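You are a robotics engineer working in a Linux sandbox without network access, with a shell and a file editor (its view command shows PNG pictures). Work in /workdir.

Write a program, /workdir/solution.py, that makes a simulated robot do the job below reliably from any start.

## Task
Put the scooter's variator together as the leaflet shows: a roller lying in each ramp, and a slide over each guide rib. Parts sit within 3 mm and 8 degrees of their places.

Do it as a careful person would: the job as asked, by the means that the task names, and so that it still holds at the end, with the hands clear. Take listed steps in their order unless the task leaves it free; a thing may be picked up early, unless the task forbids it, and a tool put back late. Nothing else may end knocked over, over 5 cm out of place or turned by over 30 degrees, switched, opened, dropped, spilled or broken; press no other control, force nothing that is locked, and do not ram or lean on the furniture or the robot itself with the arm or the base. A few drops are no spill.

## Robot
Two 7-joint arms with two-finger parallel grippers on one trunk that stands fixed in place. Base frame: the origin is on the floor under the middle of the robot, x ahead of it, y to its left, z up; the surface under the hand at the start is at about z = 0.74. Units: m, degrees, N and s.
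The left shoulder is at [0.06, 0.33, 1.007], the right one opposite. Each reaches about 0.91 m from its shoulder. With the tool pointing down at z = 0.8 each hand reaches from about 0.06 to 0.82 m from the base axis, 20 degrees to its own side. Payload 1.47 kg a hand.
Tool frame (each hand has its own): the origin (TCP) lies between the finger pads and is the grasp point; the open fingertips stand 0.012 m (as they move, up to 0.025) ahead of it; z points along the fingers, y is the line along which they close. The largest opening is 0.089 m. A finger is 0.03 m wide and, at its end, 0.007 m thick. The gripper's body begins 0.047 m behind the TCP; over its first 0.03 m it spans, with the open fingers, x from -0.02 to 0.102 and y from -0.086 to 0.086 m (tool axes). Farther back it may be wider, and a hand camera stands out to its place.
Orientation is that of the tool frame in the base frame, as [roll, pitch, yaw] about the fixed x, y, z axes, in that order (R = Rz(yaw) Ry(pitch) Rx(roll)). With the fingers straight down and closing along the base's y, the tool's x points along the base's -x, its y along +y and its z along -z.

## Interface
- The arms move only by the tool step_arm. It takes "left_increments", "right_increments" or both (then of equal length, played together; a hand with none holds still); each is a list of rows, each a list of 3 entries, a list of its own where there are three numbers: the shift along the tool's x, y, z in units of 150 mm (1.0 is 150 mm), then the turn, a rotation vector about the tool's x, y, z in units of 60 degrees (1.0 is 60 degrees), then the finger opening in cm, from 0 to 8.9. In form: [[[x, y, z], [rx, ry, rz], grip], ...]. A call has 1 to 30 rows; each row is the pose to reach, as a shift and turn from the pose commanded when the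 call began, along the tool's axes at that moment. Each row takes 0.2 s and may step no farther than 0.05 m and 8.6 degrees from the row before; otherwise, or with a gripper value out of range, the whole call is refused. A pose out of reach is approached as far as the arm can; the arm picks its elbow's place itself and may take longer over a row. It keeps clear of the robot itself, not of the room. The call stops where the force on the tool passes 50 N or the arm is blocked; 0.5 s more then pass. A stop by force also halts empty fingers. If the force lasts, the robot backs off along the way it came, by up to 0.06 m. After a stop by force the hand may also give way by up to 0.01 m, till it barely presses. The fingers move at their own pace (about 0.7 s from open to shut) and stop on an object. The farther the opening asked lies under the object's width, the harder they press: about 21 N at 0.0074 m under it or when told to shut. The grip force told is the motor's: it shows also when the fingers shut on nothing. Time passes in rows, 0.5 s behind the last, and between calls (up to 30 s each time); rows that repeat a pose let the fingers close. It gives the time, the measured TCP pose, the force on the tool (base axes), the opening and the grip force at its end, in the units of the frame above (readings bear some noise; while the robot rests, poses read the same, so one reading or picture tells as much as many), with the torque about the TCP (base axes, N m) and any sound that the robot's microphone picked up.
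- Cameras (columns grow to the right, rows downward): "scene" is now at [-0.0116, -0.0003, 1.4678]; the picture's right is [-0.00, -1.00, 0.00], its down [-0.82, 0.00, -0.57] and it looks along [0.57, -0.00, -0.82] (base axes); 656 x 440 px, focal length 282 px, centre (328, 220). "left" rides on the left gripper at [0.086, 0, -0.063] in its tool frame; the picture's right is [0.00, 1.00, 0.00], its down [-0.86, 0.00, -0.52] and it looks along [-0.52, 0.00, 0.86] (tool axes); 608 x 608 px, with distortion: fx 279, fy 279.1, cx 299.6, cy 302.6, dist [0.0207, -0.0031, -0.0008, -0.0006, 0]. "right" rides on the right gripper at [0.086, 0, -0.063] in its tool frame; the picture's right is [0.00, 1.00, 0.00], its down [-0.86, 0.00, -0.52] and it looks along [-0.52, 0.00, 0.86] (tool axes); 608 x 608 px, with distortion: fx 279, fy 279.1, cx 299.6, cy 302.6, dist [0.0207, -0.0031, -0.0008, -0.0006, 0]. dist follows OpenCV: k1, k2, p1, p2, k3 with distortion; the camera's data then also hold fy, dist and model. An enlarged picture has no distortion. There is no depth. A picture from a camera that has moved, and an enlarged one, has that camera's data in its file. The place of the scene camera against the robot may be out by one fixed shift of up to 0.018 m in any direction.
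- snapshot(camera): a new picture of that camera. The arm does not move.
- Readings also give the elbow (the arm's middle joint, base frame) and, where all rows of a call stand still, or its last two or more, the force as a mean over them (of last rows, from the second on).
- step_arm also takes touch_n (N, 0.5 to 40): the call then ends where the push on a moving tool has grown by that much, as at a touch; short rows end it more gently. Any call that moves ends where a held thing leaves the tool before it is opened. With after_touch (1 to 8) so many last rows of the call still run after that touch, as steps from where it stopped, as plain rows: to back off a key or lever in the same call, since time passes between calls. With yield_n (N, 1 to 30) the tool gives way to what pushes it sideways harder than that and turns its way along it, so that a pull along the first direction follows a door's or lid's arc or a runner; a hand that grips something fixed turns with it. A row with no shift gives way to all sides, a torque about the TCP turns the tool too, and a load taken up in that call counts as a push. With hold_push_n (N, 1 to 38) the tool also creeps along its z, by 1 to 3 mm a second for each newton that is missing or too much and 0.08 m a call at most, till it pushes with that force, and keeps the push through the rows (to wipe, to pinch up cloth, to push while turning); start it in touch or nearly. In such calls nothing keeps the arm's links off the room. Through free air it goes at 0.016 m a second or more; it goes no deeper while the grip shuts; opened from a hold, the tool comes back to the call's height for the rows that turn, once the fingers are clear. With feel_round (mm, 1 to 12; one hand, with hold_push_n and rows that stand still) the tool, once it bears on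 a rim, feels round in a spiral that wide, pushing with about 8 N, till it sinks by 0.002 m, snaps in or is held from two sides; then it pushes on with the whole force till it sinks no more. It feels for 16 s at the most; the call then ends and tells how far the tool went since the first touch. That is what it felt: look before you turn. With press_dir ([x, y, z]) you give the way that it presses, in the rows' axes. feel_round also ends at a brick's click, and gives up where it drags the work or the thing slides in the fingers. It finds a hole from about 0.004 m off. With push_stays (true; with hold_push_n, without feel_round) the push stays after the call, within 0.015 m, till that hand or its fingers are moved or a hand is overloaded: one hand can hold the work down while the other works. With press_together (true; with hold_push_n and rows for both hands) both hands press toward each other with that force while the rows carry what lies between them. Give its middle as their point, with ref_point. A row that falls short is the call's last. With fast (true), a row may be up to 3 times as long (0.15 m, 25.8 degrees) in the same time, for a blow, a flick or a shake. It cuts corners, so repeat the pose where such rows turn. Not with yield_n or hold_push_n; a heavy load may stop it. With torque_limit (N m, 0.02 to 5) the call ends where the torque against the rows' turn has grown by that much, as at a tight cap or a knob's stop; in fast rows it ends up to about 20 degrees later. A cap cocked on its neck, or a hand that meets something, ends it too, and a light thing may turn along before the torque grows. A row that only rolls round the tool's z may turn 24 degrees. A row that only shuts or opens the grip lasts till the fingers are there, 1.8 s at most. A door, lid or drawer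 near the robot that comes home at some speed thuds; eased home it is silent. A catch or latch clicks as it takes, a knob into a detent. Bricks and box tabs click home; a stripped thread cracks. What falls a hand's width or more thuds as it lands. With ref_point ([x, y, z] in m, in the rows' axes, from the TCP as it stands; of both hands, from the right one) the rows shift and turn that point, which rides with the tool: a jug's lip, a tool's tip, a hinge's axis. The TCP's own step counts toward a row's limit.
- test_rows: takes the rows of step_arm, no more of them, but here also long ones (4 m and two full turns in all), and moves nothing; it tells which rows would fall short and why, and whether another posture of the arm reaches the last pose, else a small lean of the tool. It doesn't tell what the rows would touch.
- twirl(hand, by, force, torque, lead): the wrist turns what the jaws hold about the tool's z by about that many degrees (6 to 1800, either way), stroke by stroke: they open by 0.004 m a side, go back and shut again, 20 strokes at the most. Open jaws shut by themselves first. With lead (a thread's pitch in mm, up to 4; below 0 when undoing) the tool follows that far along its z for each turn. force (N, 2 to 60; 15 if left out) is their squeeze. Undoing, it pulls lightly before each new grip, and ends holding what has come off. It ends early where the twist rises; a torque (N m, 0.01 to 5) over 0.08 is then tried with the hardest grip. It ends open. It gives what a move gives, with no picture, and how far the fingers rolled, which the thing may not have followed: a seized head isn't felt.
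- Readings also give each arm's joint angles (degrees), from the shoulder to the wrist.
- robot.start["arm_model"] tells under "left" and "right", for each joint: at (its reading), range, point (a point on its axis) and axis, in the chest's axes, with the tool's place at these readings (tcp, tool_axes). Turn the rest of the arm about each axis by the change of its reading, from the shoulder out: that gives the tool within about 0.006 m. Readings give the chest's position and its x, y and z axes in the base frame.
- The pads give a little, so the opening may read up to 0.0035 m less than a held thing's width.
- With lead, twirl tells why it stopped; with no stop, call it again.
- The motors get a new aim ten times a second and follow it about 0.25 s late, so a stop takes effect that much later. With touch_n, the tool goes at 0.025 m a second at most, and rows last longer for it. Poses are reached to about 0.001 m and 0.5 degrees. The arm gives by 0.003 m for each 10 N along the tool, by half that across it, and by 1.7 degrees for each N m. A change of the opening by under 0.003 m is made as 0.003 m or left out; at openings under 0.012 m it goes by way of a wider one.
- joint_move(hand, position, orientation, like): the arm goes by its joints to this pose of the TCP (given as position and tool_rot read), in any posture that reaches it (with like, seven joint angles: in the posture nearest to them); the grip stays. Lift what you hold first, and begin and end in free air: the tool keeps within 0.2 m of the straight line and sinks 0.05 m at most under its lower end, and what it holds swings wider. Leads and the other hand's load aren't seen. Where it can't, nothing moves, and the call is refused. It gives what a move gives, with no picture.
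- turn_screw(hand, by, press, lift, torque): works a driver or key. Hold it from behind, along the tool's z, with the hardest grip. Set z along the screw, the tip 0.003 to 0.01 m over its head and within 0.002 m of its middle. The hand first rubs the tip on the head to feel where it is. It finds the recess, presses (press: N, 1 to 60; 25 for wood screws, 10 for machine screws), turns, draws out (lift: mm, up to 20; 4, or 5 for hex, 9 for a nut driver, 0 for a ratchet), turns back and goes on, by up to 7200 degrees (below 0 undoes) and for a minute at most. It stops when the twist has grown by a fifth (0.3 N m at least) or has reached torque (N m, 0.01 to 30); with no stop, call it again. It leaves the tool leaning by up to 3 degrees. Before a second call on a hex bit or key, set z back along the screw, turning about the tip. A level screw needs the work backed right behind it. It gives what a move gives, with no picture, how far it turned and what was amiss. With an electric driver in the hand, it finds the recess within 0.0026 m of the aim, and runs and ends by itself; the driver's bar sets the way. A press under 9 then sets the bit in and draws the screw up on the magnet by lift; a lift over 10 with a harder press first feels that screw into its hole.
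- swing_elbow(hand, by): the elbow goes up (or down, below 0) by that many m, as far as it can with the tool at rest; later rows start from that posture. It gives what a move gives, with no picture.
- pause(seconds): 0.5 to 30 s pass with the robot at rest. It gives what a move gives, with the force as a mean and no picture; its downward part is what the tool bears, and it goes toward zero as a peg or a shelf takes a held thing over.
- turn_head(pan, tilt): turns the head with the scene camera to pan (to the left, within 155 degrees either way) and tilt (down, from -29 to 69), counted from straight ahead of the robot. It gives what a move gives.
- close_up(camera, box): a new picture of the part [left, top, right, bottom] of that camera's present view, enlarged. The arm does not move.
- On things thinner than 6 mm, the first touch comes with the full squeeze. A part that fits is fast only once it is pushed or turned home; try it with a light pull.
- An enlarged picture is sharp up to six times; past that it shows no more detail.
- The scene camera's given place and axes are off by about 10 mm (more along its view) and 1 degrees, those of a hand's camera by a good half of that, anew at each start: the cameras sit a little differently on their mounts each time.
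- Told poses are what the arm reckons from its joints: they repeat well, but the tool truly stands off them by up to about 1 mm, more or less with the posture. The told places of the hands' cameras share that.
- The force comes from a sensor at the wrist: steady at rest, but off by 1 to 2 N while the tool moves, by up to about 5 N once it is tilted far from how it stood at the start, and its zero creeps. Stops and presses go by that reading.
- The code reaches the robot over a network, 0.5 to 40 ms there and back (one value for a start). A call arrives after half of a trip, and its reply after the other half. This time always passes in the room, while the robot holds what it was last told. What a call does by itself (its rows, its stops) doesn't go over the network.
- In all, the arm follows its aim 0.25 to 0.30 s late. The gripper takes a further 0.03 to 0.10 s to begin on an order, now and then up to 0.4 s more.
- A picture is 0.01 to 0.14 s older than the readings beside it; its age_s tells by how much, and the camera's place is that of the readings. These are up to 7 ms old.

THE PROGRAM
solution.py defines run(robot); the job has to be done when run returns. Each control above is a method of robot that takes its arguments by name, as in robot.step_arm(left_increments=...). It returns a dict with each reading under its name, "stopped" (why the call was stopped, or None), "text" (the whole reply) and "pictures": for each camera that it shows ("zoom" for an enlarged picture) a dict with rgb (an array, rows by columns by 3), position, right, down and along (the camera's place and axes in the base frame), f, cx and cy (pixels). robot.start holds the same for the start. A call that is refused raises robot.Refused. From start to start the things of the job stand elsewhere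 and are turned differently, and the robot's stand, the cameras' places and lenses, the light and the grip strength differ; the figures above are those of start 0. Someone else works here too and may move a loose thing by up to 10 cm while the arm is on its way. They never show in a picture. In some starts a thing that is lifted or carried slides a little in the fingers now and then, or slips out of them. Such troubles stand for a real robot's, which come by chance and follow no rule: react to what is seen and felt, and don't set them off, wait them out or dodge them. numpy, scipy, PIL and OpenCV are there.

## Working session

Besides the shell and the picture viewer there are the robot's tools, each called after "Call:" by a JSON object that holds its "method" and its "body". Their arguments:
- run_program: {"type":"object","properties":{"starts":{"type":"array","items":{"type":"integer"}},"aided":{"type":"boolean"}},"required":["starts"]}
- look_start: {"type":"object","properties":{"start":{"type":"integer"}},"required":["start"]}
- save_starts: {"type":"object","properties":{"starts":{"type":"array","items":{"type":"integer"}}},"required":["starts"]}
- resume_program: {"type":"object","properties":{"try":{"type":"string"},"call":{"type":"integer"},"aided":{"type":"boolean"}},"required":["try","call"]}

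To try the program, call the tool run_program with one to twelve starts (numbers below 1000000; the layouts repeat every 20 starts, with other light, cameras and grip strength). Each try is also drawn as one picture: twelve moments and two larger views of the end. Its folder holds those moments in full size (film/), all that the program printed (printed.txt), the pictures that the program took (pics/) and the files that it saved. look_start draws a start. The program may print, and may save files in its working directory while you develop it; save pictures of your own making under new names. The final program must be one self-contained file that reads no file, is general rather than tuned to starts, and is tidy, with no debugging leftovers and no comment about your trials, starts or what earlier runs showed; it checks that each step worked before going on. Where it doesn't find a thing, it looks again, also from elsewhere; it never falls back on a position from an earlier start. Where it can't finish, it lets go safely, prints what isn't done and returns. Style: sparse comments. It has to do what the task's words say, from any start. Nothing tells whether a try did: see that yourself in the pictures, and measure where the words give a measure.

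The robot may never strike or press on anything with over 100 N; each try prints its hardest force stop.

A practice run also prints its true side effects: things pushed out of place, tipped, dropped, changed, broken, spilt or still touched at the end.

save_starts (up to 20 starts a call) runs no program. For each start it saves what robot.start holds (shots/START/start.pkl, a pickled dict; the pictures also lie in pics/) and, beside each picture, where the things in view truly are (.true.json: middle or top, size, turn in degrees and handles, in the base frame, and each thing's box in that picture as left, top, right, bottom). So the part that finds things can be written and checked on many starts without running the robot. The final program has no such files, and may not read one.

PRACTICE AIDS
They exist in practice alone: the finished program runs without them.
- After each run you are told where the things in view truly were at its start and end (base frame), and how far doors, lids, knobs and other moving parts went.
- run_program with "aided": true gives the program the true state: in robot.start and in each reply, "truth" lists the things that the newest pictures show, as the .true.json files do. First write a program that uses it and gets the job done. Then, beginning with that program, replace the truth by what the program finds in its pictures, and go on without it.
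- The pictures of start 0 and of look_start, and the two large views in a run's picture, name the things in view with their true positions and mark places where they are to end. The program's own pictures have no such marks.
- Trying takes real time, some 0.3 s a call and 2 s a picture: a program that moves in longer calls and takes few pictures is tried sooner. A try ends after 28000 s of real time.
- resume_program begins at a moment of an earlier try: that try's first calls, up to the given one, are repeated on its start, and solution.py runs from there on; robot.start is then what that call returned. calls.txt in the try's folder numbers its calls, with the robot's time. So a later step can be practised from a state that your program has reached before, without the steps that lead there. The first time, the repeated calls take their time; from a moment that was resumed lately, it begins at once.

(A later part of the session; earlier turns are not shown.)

```bash
cd /workdir/dev; cat e_plan.py
```

```text
class Bench:
    """What stands where on the bench."""
    CELL = 6

    def __init__(self, housing):
        self.centre = housing
        self.table = housing.p[2]
        self.housing = Thing(HOUSING, housing)
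        self.fixtures, self.loose, self.seated, self.failed = [], [], {}, []
        self.overview, self.explained = None, []
        self.corner = housing.p - vec(330, 720, 0)
        self.clutter = np.full((1, 1, 1), 999.0)
        self.spots = np.zeros((0, 3))

    def known(self):
        parts = [Thing(shape, self.housing.pose @ pose) for (shape, _), pose in self.seated.items()]
        return [self.housing] + parts + self.fixtures

    def obstacles(self, without=None):
        return self.known() + [thing for thing in self.loose if thing.score > SURE and thing is not without]

    def free_seats(self, shape):
        return {k: self.housing.pose @ seat for k, seat in enumerate(shape.seats) if (shape, k) not in self.seated}

    def lacking(self, shape):
        return sum(thing.shape is shape and thing.score > SURE for thing in self.loose) < len(self.free_seats(shape))

    def wanted(self):
        return [shape for shape in (ROLLER, SLIDE, PLATE, SLEEVE) if self.free_seats(shape)]

    def note(self, thing):
        """Enter a part that was seen, as seated or as loose."""
        shape, body = thing.shape, thing.pose(thing.shape.edges[:, :3])
        self.loose = [other for other in self.loose if other.distance(body).min() > -3.5
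                      and (other.shape is not shape or norm(other.pose.p - thing.pose.p) > shape.radius)]
        seats = [k for k, seat in enumerate(shape.seats) if thing.sits_at(self.housing.pose @ seat, 2.2, 7)]
        if seats:
            self.seated[shape, seats[0]] = self.housing.pose.inverse() @ thing.pose
        else:
            self.loose.append(thing)
            if self.to_clutter(body).min() < 8:
                self.map_clutter(self.overview, self.explained + [thing])
        self.loose = [other for other in self.loose if other.shape in self.wanted()]

    def to_clutter(self, points):
        return ndimage.map_coordinates(self.clutter, ((points - self.corner) / self.CELL).T, order=1, mode="nearest")

    def room(self, points, without=None):
        """The distance from each point to the nearest thing that stands on the table."""
        room = self.to_clutter(points)
        for thing in self.obstacles(without):
            near = norm(points - thing.pose.p) < thing.shape.radius + 85
            if near.any():
                room[near] = np.minimum(room[near], thing.distance(points[near]))
        return room

    def clearance(self, balls, pose=Pose(), without=None):
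        points = pose(balls[:, :3])
        return (np.minimum(self.room(points, without), points[:, 2] - self.table) - balls[:, 3]).min()

    def admits(self, arm, q):
        balls = arm.chain.balls(q)
        return self.clearance(balls) > 0 and balls[0, 0] > 130

    def blame(self, pose):
        return 5 * sum(pose.near(other, 7, 20) for other in self.failed)

    def find_fixtures(self, picture):
        """Find the leaflet, the base and the boards. The leaflet's paper sets the picture's white."""
        middle = self.centre.p
        leaflet = max((locate(picture, LEAFLET, middle + (150, y, 2), LEAFLET.turns, 100, (20, 20, 0.5, 0.3, 2, 5), tries=4)
                       for y in (-120, 0, 120)), key=lambda thing: thing.score)
        paper = picture.project(leaflet.pose(np.mgrid[20:280:10, -190:190:10, :1].T[0]))
        picture.white = np.percentile(picture.sample(paper), 70, axis=(0, 1))
        level = (0.1, 0.05, 0.05, 5)
        base = locate(picture, BASE, middle, spun([0 * EZ], 3, 180), 3, (0.3, 0.3) + level, [self.housing], 2)
        self.fixtures = [Thing(Leaflet(4), leaflet.pose), Thing(BASE, Pose(base.pose.R, middle))]
        grid = middle + np.mgrid[-280:280:4, -520:520:4, :1].T[0]
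        wood = picture.marks(is_wood(*picture.colours()), grid + 9 * EZ)
        labels, count = ndimage.label(ndimage.binary_opening(wood, np.ones((7, 7))))
        for area in (grid[labels == label + 1] for label in range(count)):
            if len(area) > 750:
                board = max((locate(picture, shape, area.mean(0), spun([0 * EZ], 3), 40, (9, 9) + level, tries=4)
                             for shape in BOARDS), key=lambda thing: thing.score)
                self.fixtures += [board] * bool(board.score > 0.5)

    def map_clutter(self, picture, explained):
        """Whatever is neither mat nor explained counts as standing as high as the picture allows."""
        self.overview, self.explained = picture, explained
        mat = is_mat(*picture.colours())
        strange = ~mat & ~picture.covered(explained, self.table, 9)
        strange = ndimage.binary_opening(strange, np.ones((3, 3)))
        grid = self.corner + self.CELL * np.moveaxis(np.indices((125, 240, 45), np.float32), 0, -1)
        on_mat = picture.marks(ndimage.binary_erosion(mat, iterations=2), grid[:, :, 0])
        blocked = np.logical_and.accumulate(picture.marks(strange, grid), axis=2)
        blocked &= np.logical_or.accumulate(on_mat, axis=0)[..., None]
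        self.clutter = self.CELL * (ndimage.distance_transform_edt(~blocked) - 0.5)
        inland = np.cumsum(on_mat, axis=0) > 70 / self.CELL
        self.spots = grid[::3, ::3, 0][(on_mat & inland)[::3, ::3]]

    def free_spots(self, arm, without=None):
        """Roomy places on the mat within an arm's reach, each with a cost."""
        spots = self.spots[between(norm((self.spots - arm.chain.shoulder)[:, :2]), 320, 650) < 0]
        costs = (2500 / np.clip(self.room(spots + 5 * EZ, without), 1, 70) ** 2).tolist()
        chosen = []
        for cost, spot in sorted(zip(costs, spots), key=lambda pair: pair[0]):
            if cost < 6 and len(chosen) < 10 and all(norm(spot - other) > 65 for _, other in chosen):
                chosen.append((cost - min(costs), spot))
        return chosen


# An option is a generator that yields its costs one by one and returns its plan.
def best_of(options):
    heap, paid = [(0.0, k, option) for k, option in enumerate(options)], 0.0
    while heap:
        cost, k, option = heapq.heappop(heap)
        if cost > paid:
            yield cost - paid
            paid = cost
        try:
            cost += next(option)
        except StopIteration as end:
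            return end.value
        if cost < NEVER:
            heapq.heappush(heap, (cost, k, option))
    yield NEVER


def decide(options, what):
    search = best_of(options)
    try:
        while next(search) < NEVER:
            pass
    except StopIteration as end:
        return end.value
    raise Trouble(f"found no way to {what}")


def lean_cost(up):
    """The cost of the hand's lean, from the upward direction in the tool's axes."""
    x, y, z = up.T
    tilt = np.degrees(np.arctan2(x, -z))
    cost = np.interp(tilt, (-33, 0, 45, 64), (1.4, 0, 1.2, 3.5)) + 8 * y ** 2
    return np.where((between(tilt, -33, 64) < 0) & (abs(y) < 0.55), cost, NEVER)


def tightness(clearance, least):
    return max(0.0, 12 * (least / clearance) ** 2 - 0.4) if clearance > least else NEVER


def approach(pose):
    """The most upward direction along the faces of the fingers."""
    return unit(EZ - pose.R[2, 1] * pose.R[:, 1])


Way = namedtuple("Way", "cost R seat")
Pick = namedtuple("Pick", "arm tool held opening grip")
Put = namedtuple("Put", "tool hover seat")
Route = namedtuple("Route", "poses posture")


class Planner:
    """Chooses how to take one part and where to let go of it: at its seat, or on the mat for a better grip."""
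    REGRIP = 14

    def __init__(self, bench, shape, part=None):
        self.bench, self.shape, self.part = bench, shape, part
        body = np.vstack([0.8 * shape.edges[:, :3], shape.edges[:, :3]])
        self.seats = [seat for seat in bench.free_seats(shape).values()
                      if all(other.distance(seat(body) + z * EZ).min() > 0
                             for other in bench.loose if other is not part for z in (0, 10))]
        self.to_seats = [Way(0, seat.R @ same, seat) for seat in self.seats for same in shape.symmetries]
        self.to_mat = [Way(self.REGRIP * (1 + quarters), turn(swing(up, EZ)), None) for up, quarters in shape.rests]
        self.spots = lru_cache(lambda arm: bench.free_spots(arm, part))

    def ways_down(self, R, grip):
        """The turns in which a part that has the turn R in the hand can be put down; on the mat it may still lean."""
        leans = [(abs(angle) / 6, turn(grip.axis * angle)) for angle in (0, -15, 15)]
        ways = [Way(way.cost + cost, way.R @ lean, None) for way in self.to_mat for cost, lean in leans]
        ways += self.to_seats * (grip.seats and self.shape is not ROLLER)
        costs = lean_cost(np.array([way.R[2] for way in ways]) @ R.T)
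        ways = [Way(way.cost + cost, way.R, way.seat) for way, cost in zip(ways, costs) if cost < NEVER]
        return ways + [Way(0, None, seat) for seat in self.seats] * (grip.seats and self.shape is ROLLER)

    def reach(self, arm, tool, start):
        q = arm.chain.posture(tool)
        yield NEVER if q is None else abs(q[6] - start[6]) / 300 + max(0, 25 - arm.chain.spare(q)) / 8
        yield NEVER if arm.chain.posture(tool.shifted(80 * EZ)) is None or not self.bench.admits(arm, q) else 0
        return q

    def puts(self, arm, grip, held, ways, origin, start):
        shape, bench = self.shape, self.bench
        balls = np.r_[hand_balls(grip.width), hand_balls(grip.width + SLACK)]

        def at(cost, tool, rise, seat):
            way_there = norm((tool.p - origin)[:2])
            yield cost + (max(0, way_there + 25 - norm((bench.centre.p - origin)[:2])) / 100 if seat else way_there / 400)
            yield bench.blame(tool.shifted(rise * EZ))
            clearance = bench.clearance(balls, tool)
            yield tightness(clearance, 0.3 if seat else 0.8)
            yield from self.reach(arm, tool, start)
            return Put(tool, tool.shifted(rise * EZ), seat)

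        def in_ramp(seat, hand):
            out, up, _ = hand(held.p)
            lift = max(0, 0.7 * max(out, 0) - up)
            yield (out - 1.5) ** 2 / 3 + 0.4 * max(0, up - 4.5) ** 2 if -1.6 < out < 6 else NEVER
            return (yield from at(0, (seat @ hand).shifted(lift * EZ), 23, seat))

        def by(way):
            yield way.cost
            if way.R is None:
                return (yield from best_of(in_ramp(way.seat, hand) for hand in shape.hands))
            tool = Pose(way.R) @ held.inverse()
            tips = tool(balls[balls[:, 3] == 0, :3])[:, 2].min()
            if way.seat:
                height = bench.housing.pose.local(way.seat.p)[2]
                drop = max(0, shape.lowest_tip - height - tips)
                cost = drop / 4 if drop < (22 if shape is SLEEVE else 1) else NEVER
                rise = max(8, shape.hover - height - drop)
                return (yield from at(cost, tool.shifted(way.seat.p + drop * EZ), rise, way.seat))
            height = -(shape.edges[:, :3] @ way.R[2]).min()
            drop = max(0, 2.5 - height - tips)
            yield drop * (1 + drop / 4)
            return (yield from best_of(at(cost, Pose(R, (*spot[:2], bench.table + height + drop)) @ tool, 25, None)
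                                       for cost, spot in self.spots(arm) for R in ROUND[:24]))

        return map(by, ways)

    def picks(self, arms, active):
        part, shape, bench = self.part, self.shape, self.bench

        def with_offset(arm, grip, pose, R, aside, bite, ways, q):
            patch, tip = grip.patch @ R, fingertip(grip.width)
            origin = vec(patch[:, 0].mean() + aside, 0, patch[:, 2].min() + bite + 1 - tip)
            x, _, z = (patch - origin).T
            depth = np.minimum(14 - abs(x), tip - 1 - z).max()
            yield (aside / 10) ** 2 + 0.25 * (shape.bite - depth) ** 2 if depth > 2.7 else NEVER
            held = Pose(R, R @ origin).inverse()
            tool = pose @ held.inverse()
            yield bench.blame(tool)
            shut = bench.clearance(hand_balls(grip.width), tool, part)
            yield tightness(shut, 0.8)
            clearance, opening = max((min(5, shut, bench.clearance(hand_balls(opening), tool)), opening)
                                     for opening in grip.width + vec(5, 8, 12))
            yield tightness(clearance, 0.8) - tightness(shut, 0.8)
            yield from best_of(self.puts(arm, grip, held, ways, tool.p, q))
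            return Pick(arm, tool, held, opening, grip)

        def with_turn(arm, grip, pose, R):
            yield lean_cost(pose.R[2] @ R) + (arm is not active)
            ways = self.ways_down(R.T, grip)
            least = min((way.cost for way in ways), default=NEVER)
            yield least - self.REGRIP * (not grip.seats)
            q = yield from self.reach(arm, pose @ Pose(R, -25 * R[:, 2]), arm.joints)
            ways = [Way(way.cost - least, way.R, way.seat) for way in ways]
            return (yield from best_of(with_offset(arm, grip, pose, R, aside, shape.bite + more, ways, q)
                                       for aside in range(-12, 13, 3) for more in (3, 0, -1.2, -2.4, -3.6)))

        def with_grip(grip, squared):
            """A part that leans may be taken as it lies, or be squared by the closing fingers."""
            axis = part.pose.R @ grip.axis
            lean = swing(axis, axis * (1, 1, 0)) * squared
            yield self.REGRIP * (not grip.seats) + norm(lean) / 10 if not squared or 4 < norm(lean) < 42 else NEVER
            pose, R = Pose(turn(lean) @ part.pose.R, part.pose.p), turn(swing(EY, grip.axis))
            return (yield from best_of(with_turn(arm, grip, pose, R @ turn(EY * a)) for arm in arms for a in range(0, 360, 15)))

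        return [with_grip(grip, squared) for grip in shape.grips for squared in {False, shape in (ROLLER, SLIDE)}]


def viewpoints(bench, arm, point, extra, seen_from=()):
    """Options for poses from which an arm's camera looks at a point."""
    def option(yaw, tilt, distance):
        R = hand_axes(yaw, tilt)
        tool = Pose(R, point - R @ MOUNT(distance * EZ))
        eye = tool(MOUNT.p)
        yield extra + abs(tilt - 5) / 30 + (distance - 210) / 60 + 3 * sum(norm(eye - other) < 130 for other in seen_from)
        q = arm.chain.posture(tool)
        yield NEVER if q is None else abs(q[6] - arm.joints[6]) / 200 + max(0, 30 - arm.chain.spare(q)) / 10
        around = point + circle(12, 5, 8)[:, :3]
        yield 6 * np.any([thing.hides(around, eye) for thing in bench.known()], axis=0).mean() + bench.blame(tool)
        yield 0 if bench.clearance(hand_balls(89), tool) > 22 and bench.admits(arm, q) else NEVER
        return arm, tool

    return [option(yaw, tilt, distance)
            for yaw in range(0, 360, 20) for tilt in (-20, 0, 15, 30, 50) for distance in (210, 250, 300)]


def routes(bench, arm, goal, lowest_jump):
    """Options for going up, across and down to a pose: along straight lines, or across by the joints."""
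    chain, balls = arm.chain, hand_balls(round(max(arm.opening, arm.gap)))
    if arm.held:
        points = arm.held.pose(arm.held.shape.edges[::3, :3])
        balls = np.r_[balls, np.c_[points, np.zeros(len(points))]]

    def raised(pose, height):
        lowest = (pose(balls[:, :3])[:, 2] - balls[:, 3]).min()
        return pose.shifted(EZ * max(0, bench.table + height - lowest))

    def steps(poses, stride):
        return [pose for a, b in zip(poses, poses[1:]) for pose in arm.line(a, b, stride)]

    def strain(postures):
        if chain.spare(postures) < min(3, chain.spare(arm.joints) - 1):
            return NEVER
        last = postures[-1]
        return (abs(last[2]) / 25 + max(0, 15 - chain.spare(last)) / 3
                + 30 * (not all(bench.admits(arm, q) for q in postures[::-2])))

    def straight(height, way):
        yield height / 60 + way
        start, end = raised(arm.aim, height), raised(goal, height)
        via = ([], [Pose(end.R, start.p)], [Pose(start.R, end.p)])[way]
        poses = [start] + [raised(pose, height) for pose in via] + [end]
        yield 3 * tightness(min(bench.clearance(balls, pose) for pose in steps(poses, 8)), 2.5)
        yield strain(chain.follow(arm.joints, steps([arm.aim] + poses + [goal], 20)))
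        return Route(poses, None)

    def by_joints(height, inward):
        yield height / 100 + inward / 50 + (5 if arm.held else 1)
        start, end = (raised(pose, height) for pose in (arm.aim, goal))
        first, last = (pose.shifted(inward * unit((chain.shoulder - pose.p) * (1, 1, 0))) for pose in (start, end))
        q = chain.posture(last)
        yield NEVER if q is None else 0
        up = chain.follow(arm.joints, steps([arm.aim, start, first], 20))
        across = np.linspace(up[-1], q, int(abs(q - up[-1]).max() / 4) + 15)
        yield strain(np.r_[up, across, chain.follow(q, steps([last, end, goal], 20))])
        poses = [chain.forward(q)[0] for q in across]
        yield NEVER if min(pose.p[2] for pose in poses) < min(first.p[2], last.p[2]) - 40 else 0
        yield tightness(min(bench.clearance(balls, pose) for pose in poses), 8)
        return Route([start, first, last, end], q)

    return ([straight(height, way) for height in (40, 62, 85, 130, 200) for way in range(3)]
            + [by_joints(height, inward) for height in (100, 150, 220, 300) if height >= lowest_jump for inward in (0, 80)])
```

```bash
cd /workdir/dev; cat f_task.py
```

```text
class Fitter:
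    def __init__(self, robot):
        self.robot = robot
        self.arms = [Arm(robot, "left", 1), Arm(robot, "right", -1)]
        self.scene = Camera(robot, "scene")
        self.active = self.bench = None

    # Moving

    def travel(self, arm, goal):
        """Bring a hand to a pose; the other arm makes room first."""
        if self.active is not arm:
            self.park()
        self.active = arm
        self.bench.failed.append(goal)
        poses = []
        if not Pose(goal.R, (*goal.p[:2], arm.aim.p[2])).near(arm.aim, 4, 5):
            for lowest_jump in (0, 200, NEVER):
                poses, posture = decide(routes(self.bench, arm, goal, lowest_jump), "get there")
                if posture is None:
                    break
                arm.move(*poses[:2])
                if arm.jump(poses[2], posture):
                    poses = poses[3:]
                    break
        arm.move(*poses, goal)
        self.bench.failed.pop()

    def park(self):
        if self.active:
            self.active.opening = 89
            self.travel(self.active, self.active.parking)
            self.active = None

    def go_look(self, point, arms=None, seen_from=()):
        options = [option for arm in arms or self.arms
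                   for option in viewpoints(self.bench, arm, point, norm(point - arm.chain.shoulder) / 100
                                            + (arm is not self.active), seen_from)]
        arm, tool = decide(options, "look there")
        arm.opening = 89
        self.travel(arm, tool)
        return arm

    # Finding

    def find_housing(self):
        """The housing as the scene camera sees it, found by its red base."""
        grid = np.mgrid[150:1000:3, -700:700:3, 748:749].T[0]
        for pan, tilt in ((0, 54), (25, 50), (-25, 50)):
            self.robot.turn_head(pan=pan, tilt=tilt)
            wide = self.scene.snapshot()
            red = ndimage.binary_opening(wide.marks(is_red(*wide.colours()), grid), np.ones((3, 3)))
            labels, count = ndimage.label(ndimage.binary_closing(red, np.ones((19, 19))))
            areas = [grid[labels == label + 1] for label in range(count)]
            middles = [(area.min(0) + area.max(0)) / 2 for area in areas if len(area) > 500]
            for middle in sorted(middles, key=lambda point: abs(point[1])):
                picture = self.scene.look(middle + 20 * EZ, 105)
                housing = max((locate(picture, HOUSING, middle + dz * EZ, HOUSING.turns, 70, (30, 30, 30, 5, 5, 5), tries=4)
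                               for dz in (-25, -5, 15, 35)), key=lambda thing: thing.score)
                if housing.score > 0.55:
                    return wide, housing.pose
        raise Trouble("the housing is not to be seen")

    def set_bench(self, wide, seen, point, yaw):
        """Stand the housing level at a point, and correct the scene camera to agree with that."""
        self.bench = Bench(Pose(turn(EZ * yaw), point))
        self.scene.correction = wide.told.inverse() @ self.bench.centre @ seen.inverse() @ wide.told
        wide.eye = wide.told @ self.scene.correction
        self.bench.find_fixtures(wide)
        self.bench.map_clutter(wide, self.bench.known())
        self.scene.white = wide.white

    def measure_housing(self, arm):
        """The housing as a hand sees it. As it stands level and is grey, it also trues that camera's lean and colours."""
        centre, eyes = self.bench.centre, []
        for _ in range(3):
            self.go_look(centre(40 * EZ), [arm], eyes)
            picture = arm.look(centre(40 * EZ), 100)
            housing = max((locate(picture, HOUSING, centre(dz * EZ), HOUSING.turns, 50, (20, 20, 20, 5, 5, 5), tries=4)
                           for dz in (-12, 0, 12)), key=lambda thing: thing.score)
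            lean = swing(housing.pose.R[:, 2], EZ)
            if housing.score > 0.65 and norm(lean) < 2:
                pivot = arm.pose(15 * EZ)
                fix = Pose(turn(lean), pivot) @ Pose(None, -pivot)
                arm.set_mount(arm.pose.inverse() @ fix @ picture.eye)
                grey = np.median(picture.sample(picture.project(housing.pose(circle(49, 46, 2)[:, :3]))[None])[0], axis=0)
                arm.camera.white = grey * 170 / grey[1]
                return fix @ housing.pose
            eyes.append(picture.eye.p)
        raise Trouble(f"the {arm.name} hand's camera does not find the housing")

    def prepare(self):
        for arm in self.arms:
            arm.move(arm.parking)
        wide, seen = self.find_housing()
        yaw = heading(seen.R[:, 0])
        self.set_bench(wide, seen, wide.at_height(wide.project(seen.p), 740), yaw)
        poses = []
        for arm in self.arms:
            for y in (170, 300, 60):
                self.travel(arm, Pose(hand_axes(30 * arm.side), (380, y * arm.side, self.bench.table + 190)))
                if arm.calibrate():
                    break
            else:
                raise Trouble(f"the {arm.name} hand's camera does not find its fingers")
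            poses.append(self.measure_housing(arm))
        yaw += np.mean([wrap(heading(pose.R[:, 0]) - yaw, 120) for pose in poses])
        self.set_bench(wide, seen, np.mean([pose.p for pose in poses], axis=0), yaw)

    def survey(self):
        """Look over the whole bench with the scene camera."""
        bench = self.bench
        self.park()
        wide = self.scene.snapshot()
        bench.find_fixtures(wide)
        sharp = self.scene.mosaic(bench.centre.p + [(x, y, 0) for x in (-270, 340) for y in (-480, 480)])
        bench.loose = []
        for thing in on_bench(sharp, bench.wanted(), bench.table, bench.known()):
            alike = sum(other.shape is thing.shape for other in bench.loose)
            if norm(thing.pose.p - bench.centre.p) < 560 and alike < len(bench.free_seats(thing.shape)) + 1:
                bench.loose.append(thing)
        bench.map_clutter(wide, bench.known() + bench.loose)

    def scan(self, arm, point):
        """Enter the parts that a hand's camera shows on the bench round a point."""
        bench = self.bench
        for thing in on_bench(arm.look(point, 150), bench.wanted(), bench.table, bench.known() + [arm.fingers()])[::-1]:
            if thing.score > 0.65:
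                bench.note(thing)

    def scan_housing(self, shape, seen_from):
        """Enter a part that has fallen into the housing."""
        bench = self.bench
        arm = self.go_look(bench.centre(45 * EZ), seen_from=seen_from)
        if picture := self.refit_housing(arm):
            seen_from.append(picture.eye.p)
            for k in bench.free_seats(shape):
                self.confirm(arm, picture, shape, k)
            for thing in in_housing(picture, shape, bench.known()):
                if thing.score > SURE:
                    bench.note(thing)

    def refit_housing(self, arm, others=()):
        """Measure the housing anew from where the hand is now, as the arm's own error differs from place to place."""
        bench = self.bench
        picture = arm.look(bench.centre(45 * EZ), 62)
        housing = locate(picture, HOUSING, bench.centre.p, [turn(EZ * a) @ bench.centre.R for a in (0, -1, 1)], 5,
                         (3, 3, 3, 0.1, 0.1, 0.5), bench.known()[1:] + [arm.fingers(), *others])
        if housing.score < 0.5 or not housing.pose.near(bench.centre, 5, 2):
            return None
        bench.housing = housing
        return picture

    def confirm(self, arm, picture, shape, k):
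        """Whether a picture shows a part home in its seat; the bench is told."""
        bench = self.bench
        bench.seated.pop((shape, k), None)
        seat, others = bench.housing.pose @ shape.seats[k], bench.known() + [arm.fingers()]
        fits = [refine([(picture, shape)], Pose(turn(EZ * a) @ seat.R, seat.p), 1.2, (0.15, 0.15, 0.15, 1, 1, 3), others)
                for a in (0, -3, 3)]
        thing = Thing(shape, *max(fits, key=lambda fit: fit[1]))
        if thing.score * picture.colour_agreement(thing, others) > SURE and thing.sits_at(seat, 1.4, 6.5):
            bench.note(thing)
        return (shape, k) in bench.seated

    def examine(self, shape, point, reach):
        """Measure a part near a point with a hand's camera, from a second side if need be; gives it if it is loose."""
        bench, eyes = self.bench, []
        for _ in range(2):
            arm = self.go_look(point, seen_from=eyes)
            if norm((point - bench.centre.p)[:2]) < 95:
                self.refit_housing(arm)
            picture = arm.look(point, shape.radius + reach + 8)
            for k, seat in bench.free_seats(shape).items():
                if norm(seat.p - point) < 12 and self.confirm(arm, picture, shape, k):
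                    return None
            others = [thing for thing in bench.obstacles() if thing not in bench.loose or norm(thing.pose.p - point) > 10]
            thing = locate(picture, shape, point, shape.turns, reach, (10, 10, 10, 15, 15, 15), others).levelled()
            if thing.score * picture.colour_agreement(thing, others) > SURE:
                bench.note(thing)
                return thing if thing in bench.loose else None
            eyes.append(picture.eye.p)
            self.scan(arm, point)
            if not bench.lacking(shape):
                break
        return None

    def check(self, shapes):
        """Look once more at the seated parts of some shapes."""
        bench = self.bench
        arm = self.go_look(bench.centre(45 * EZ))
        picture = self.refit_housing(arm)
        for shape, k in list(bench.seated):
            if shape in shapes and not (picture and self.confirm(arm, picture, shape, k)):
                bench.seated.pop((shape, k), None)
                self.examine(shape, bench.housing.pose(shape.seats[k].p), 8)

    def search(self, shape):
        """Account for the parts of a shape: from the head, then in the housing and over the bench with the hands."""
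        bench, eyes = self.bench, []
        self.survey()
        for _ in range(2):
            if bench.lacking(shape):
                self.scan_housing(shape, eyes)
        for x, y in ((70, 0), (0, 90), (0, -90), (-150, 0), (90, 230), (90, -230), (-120, 260), (-120, -260), (190, 330),
                     (190, -330)):
            if bench.lacking(shape):
                point = bench.centre.p + (x, y, 10)
                with suppress(Trouble):
                    self.scan(self.go_look(point), point)

    def next_part(self, shape):
        bench = self.bench
        hand = (self.active or self.arms[0]).chain.shoulder

        def doubt(thing):
            troubles = sum(norm(tool.p - thing.pose.p) < 40 for tool in bench.failed)
            in_the_way = norm((thing.pose.p - bench.centre.p)[:2]) < 50
            return 2 * troubles + 20 * max(0, 0.72 - thing.score) + norm(thing.pose.p - hand) / 400 - 3 * in_the_way

        guess = min((thing for thing in bench.loose if thing.shape is shape), key=doubt, default=None)
        if guess is None:
            raise Trouble(f"a {shape.name} is not to be found")
        bench.loose.remove(guess)
        return self.examine(shape, guess.pose.p, 0.6 * shape.radius)

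    # Handling

    def pick(self, part):
        bench, shape = self.bench, part.shape
        bench.failed.append(part.pose)
        arm, tool, held, opening, grip = decide(Planner(bench, shape, part).picks(self.arms, self.active), f"take a {shape.name}")
        bench.failed[-1] = tool
        arm.opening = opening
        self.travel(arm, tool.shifted(35 * approach(tool)))
        picture = arm.look(part.pose.p, shape.radius + 10)
        others = bench.obstacles(part) + [arm.fingers()]
        again = locate(picture, shape, part.pose.p, [part.pose.R], 4, (0.5, 0.5, 0.3, 0.1, 0.1, 2), others)
        if again.score < 0.5 or not again.pose.near(part.pose, 4.5, 8):
            raise Trouble(f"a {shape.name} is no longer where it was")
        tool = again.pose @ part.pose.inverse() @ tool
        arm.move(tool.shifted(22 * approach(tool)))
        if arm.feel(tool, 5) > 1.5:
            arm.move(tool.shifted(35 * approach(tool)), stride=10)
            raise Trouble(f"the fingers met something beside a {shape.name}")
        arm.set_opening(grip.width - 8)
        if not -4 < arm.gap - grip.width < 1.5:
            arm.set_opening(opening)
            arm.move(tool.shifted(35 * approach(tool)), stride=10)
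            raise Trouble(f"the fingers missed a {shape.name}")
        bench.failed.pop()
        bench.loose.remove(part)
        arm.held, arm.grip = Thing(shape, held), grip
        body = again.pose(shape.edges[:, :3])
        shifts = [0 * EZ] + [size * way for size in (4, 9, 15) for way in AROUND[::2]]
        shift = max(shifts, key=lambda by: min(2, *(bench.room(body + by + z * EZ).min() for z in (8, 16))))
        arm.move(tool.shifted(shift + 3 * EZ), tool.shifted(shift + 25 * EZ), stride=6)

    def inspect(self, arm):
        """Measure how the part lies in the fingers; gives it, unless it is not seen well."""
        shape = arm.held.shape
        if not arm.holds():
            raise Trouble(f"a {shape.name} slipped out of the fingers")
        picture = arm.look(arm.pose(arm.held.pose.p), shape.radius + 10)
        guess, axes, others = arm.pose @ arm.held.pose, arm.pose.R, [arm.fingers()]
        stiff = 5 if shape is PLATE else 0.1
        spread = (2, 1, 2, stiff, 15, stiff)
        thing = Thing(shape, *refine([(picture, shape)], guess, 2, spread, others, axes))
        if thing.score < 0.72:
            angles = (0,) if shape is ROLLER and arm.grip.seats else (0, -10, 10, -20, 20, -35, 35)
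            slipped = locate(picture, shape, guess.p, [turn(axes[:, 1] * a) @ guess.R for a in angles], 8, spread, others,
                             axes=axes)
            thing = max(thing, slipped, key=lambda fit: fit.score)
        if thing.score < 0.5:
            return None
        arm.held = Thing(shape, arm.pose.inverse() @ thing.pose)
        return thing

    def put(self, arm, chances=3):
        """Carry the part to its seat, or to the mat where the grip does not suit, and let go of it there."""
        shape = arm.held.shape
        sure = self.inspect(arm)
        for _ in range(14):
            planner = Planner(self.bench, shape)
            ways = [way for way in planner.ways_down(arm.held.pose.R, arm.grip) if chances > 0 or not way.seat]
            plan = decide(planner.puts(arm, arm.grip, arm.held.pose, ways, arm.aim.p, arm.joints), f"put a {shape.name} down")
            if not plan.hover.near(arm.aim, 3, 3):
                self.travel(arm, plan.hover)
            elif plan.seat and not sure:
                chances -= 1
            else:
                arm.move(plan.hover)
                if arm.feel(plan.tool, 8 if plan.seat else 4) < (2 if plan.seat else 4):
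                    return self.release(arm, plan)
                chances -= 1
                arm.move(plan.hover, stride=6)
                if not plan.seat:
                    self.bench.spots = self.bench.spots[norm((self.bench.spots - plan.tool(arm.held.pose.p))[:, :2]) > 40]
            sure = self.inspect(arm)
            if plan.seat and sure:
                sure = self.refit_housing(arm, [sure])
        raise Trouble(f"a {shape.name} does not go down")

    def release(self, arm, plan):
        shape, point = arm.held.shape, plan.seat.p if plan.seat else arm.aim(arm.held.pose.p)
        arm.set_opening(arm.grip.width + SLACK)
        arm.held = None
        arm.move(arm.aim.shifted(16 * EZ), stride=5)
        arm.move(arm.aim.shifted(24 * EZ))
        for k, seat in self.bench.free_seats(shape).items():
            if norm(seat.p - point) < 1 and self.confirm(arm, arm.look(point, shape.radius + 10), shape, k):
                return
        self.examine(shape, point, 8)

    def recover(self):
        """After a trouble, finish with what is still held, or let the empty fingers go free."""
        arm = self.active
        if arm and arm.held:
            arm.set_opening(arm.opening)
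            if arm.holds():
                return self.put(arm, chances=1)
            arm.held = None
            arm.move(arm.aim.shifted(40 * EZ), stride=10)

    def fit(self, *shapes):
        """Put in all parts of some shapes, in their order, and look them over at the end."""
        free_seats = self.bench.free_seats
        troubles, troubled = 0, False
        for _ in range(40):
            try:
                self.recover()
                shape = next(filter(free_seats, shapes), None)
                if not shape:
                    self.check(shapes)
                    if not any(map(free_seats, shapes)):
                        return
                    continue
                if troubled or self.bench.lacking(shape):
                    self.search(shape)
                troubled = False
                if free_seats(shape) and (part := self.next_part(shape)):
                    self.pick(part)
                    self.put(self.active)
            except Trouble as trouble:
                troubles, troubled = troubles + 1, True
                if troubles > 10:
                    raise
                print(f"Trying again, as {trouble}.")
        raise Trouble("too many attempts have failed")

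    def assemble(self):
        self.prepare()
        self.fit(SLEEVE, ROLLER)
        self.fit(PLATE, SLIDE)

    def withdraw(self):
        """Lower what is still held till it touches, let go, and take the hand away."""
        arm = self.active
        if arm and arm.held:
            arm.feel(Pose(arm.aim.R, (*arm.aim.p[:2], self.bench.table + 20)), 4)
            arm.set_opening(arm.grip.width + 6)
            arm.held = None
            arm.move(arm.aim.shifted(60 * EZ), stride=10)
        self.park()

    def missing(self):
        return ", ".join(f"{len(self.bench.free_seats(shape) if self.bench else shape.seats)} x {shape.name}"
                         for shape in ORDER if not self.bench or self.bench.free_seats(shape))


def run(robot):
    fitter = Fitter(robot)
    try:
        fitter.assemble()
    except (Trouble, robot.Refused) as trouble:
        print(f"Not done, as {trouble}. Not in place: {fitter.missing()}.")
    try:
        fitter.withdraw()
    except (Trouble, robot.Refused) as trouble:
        print(f"The hand is not clear, as {trouble}.")
```

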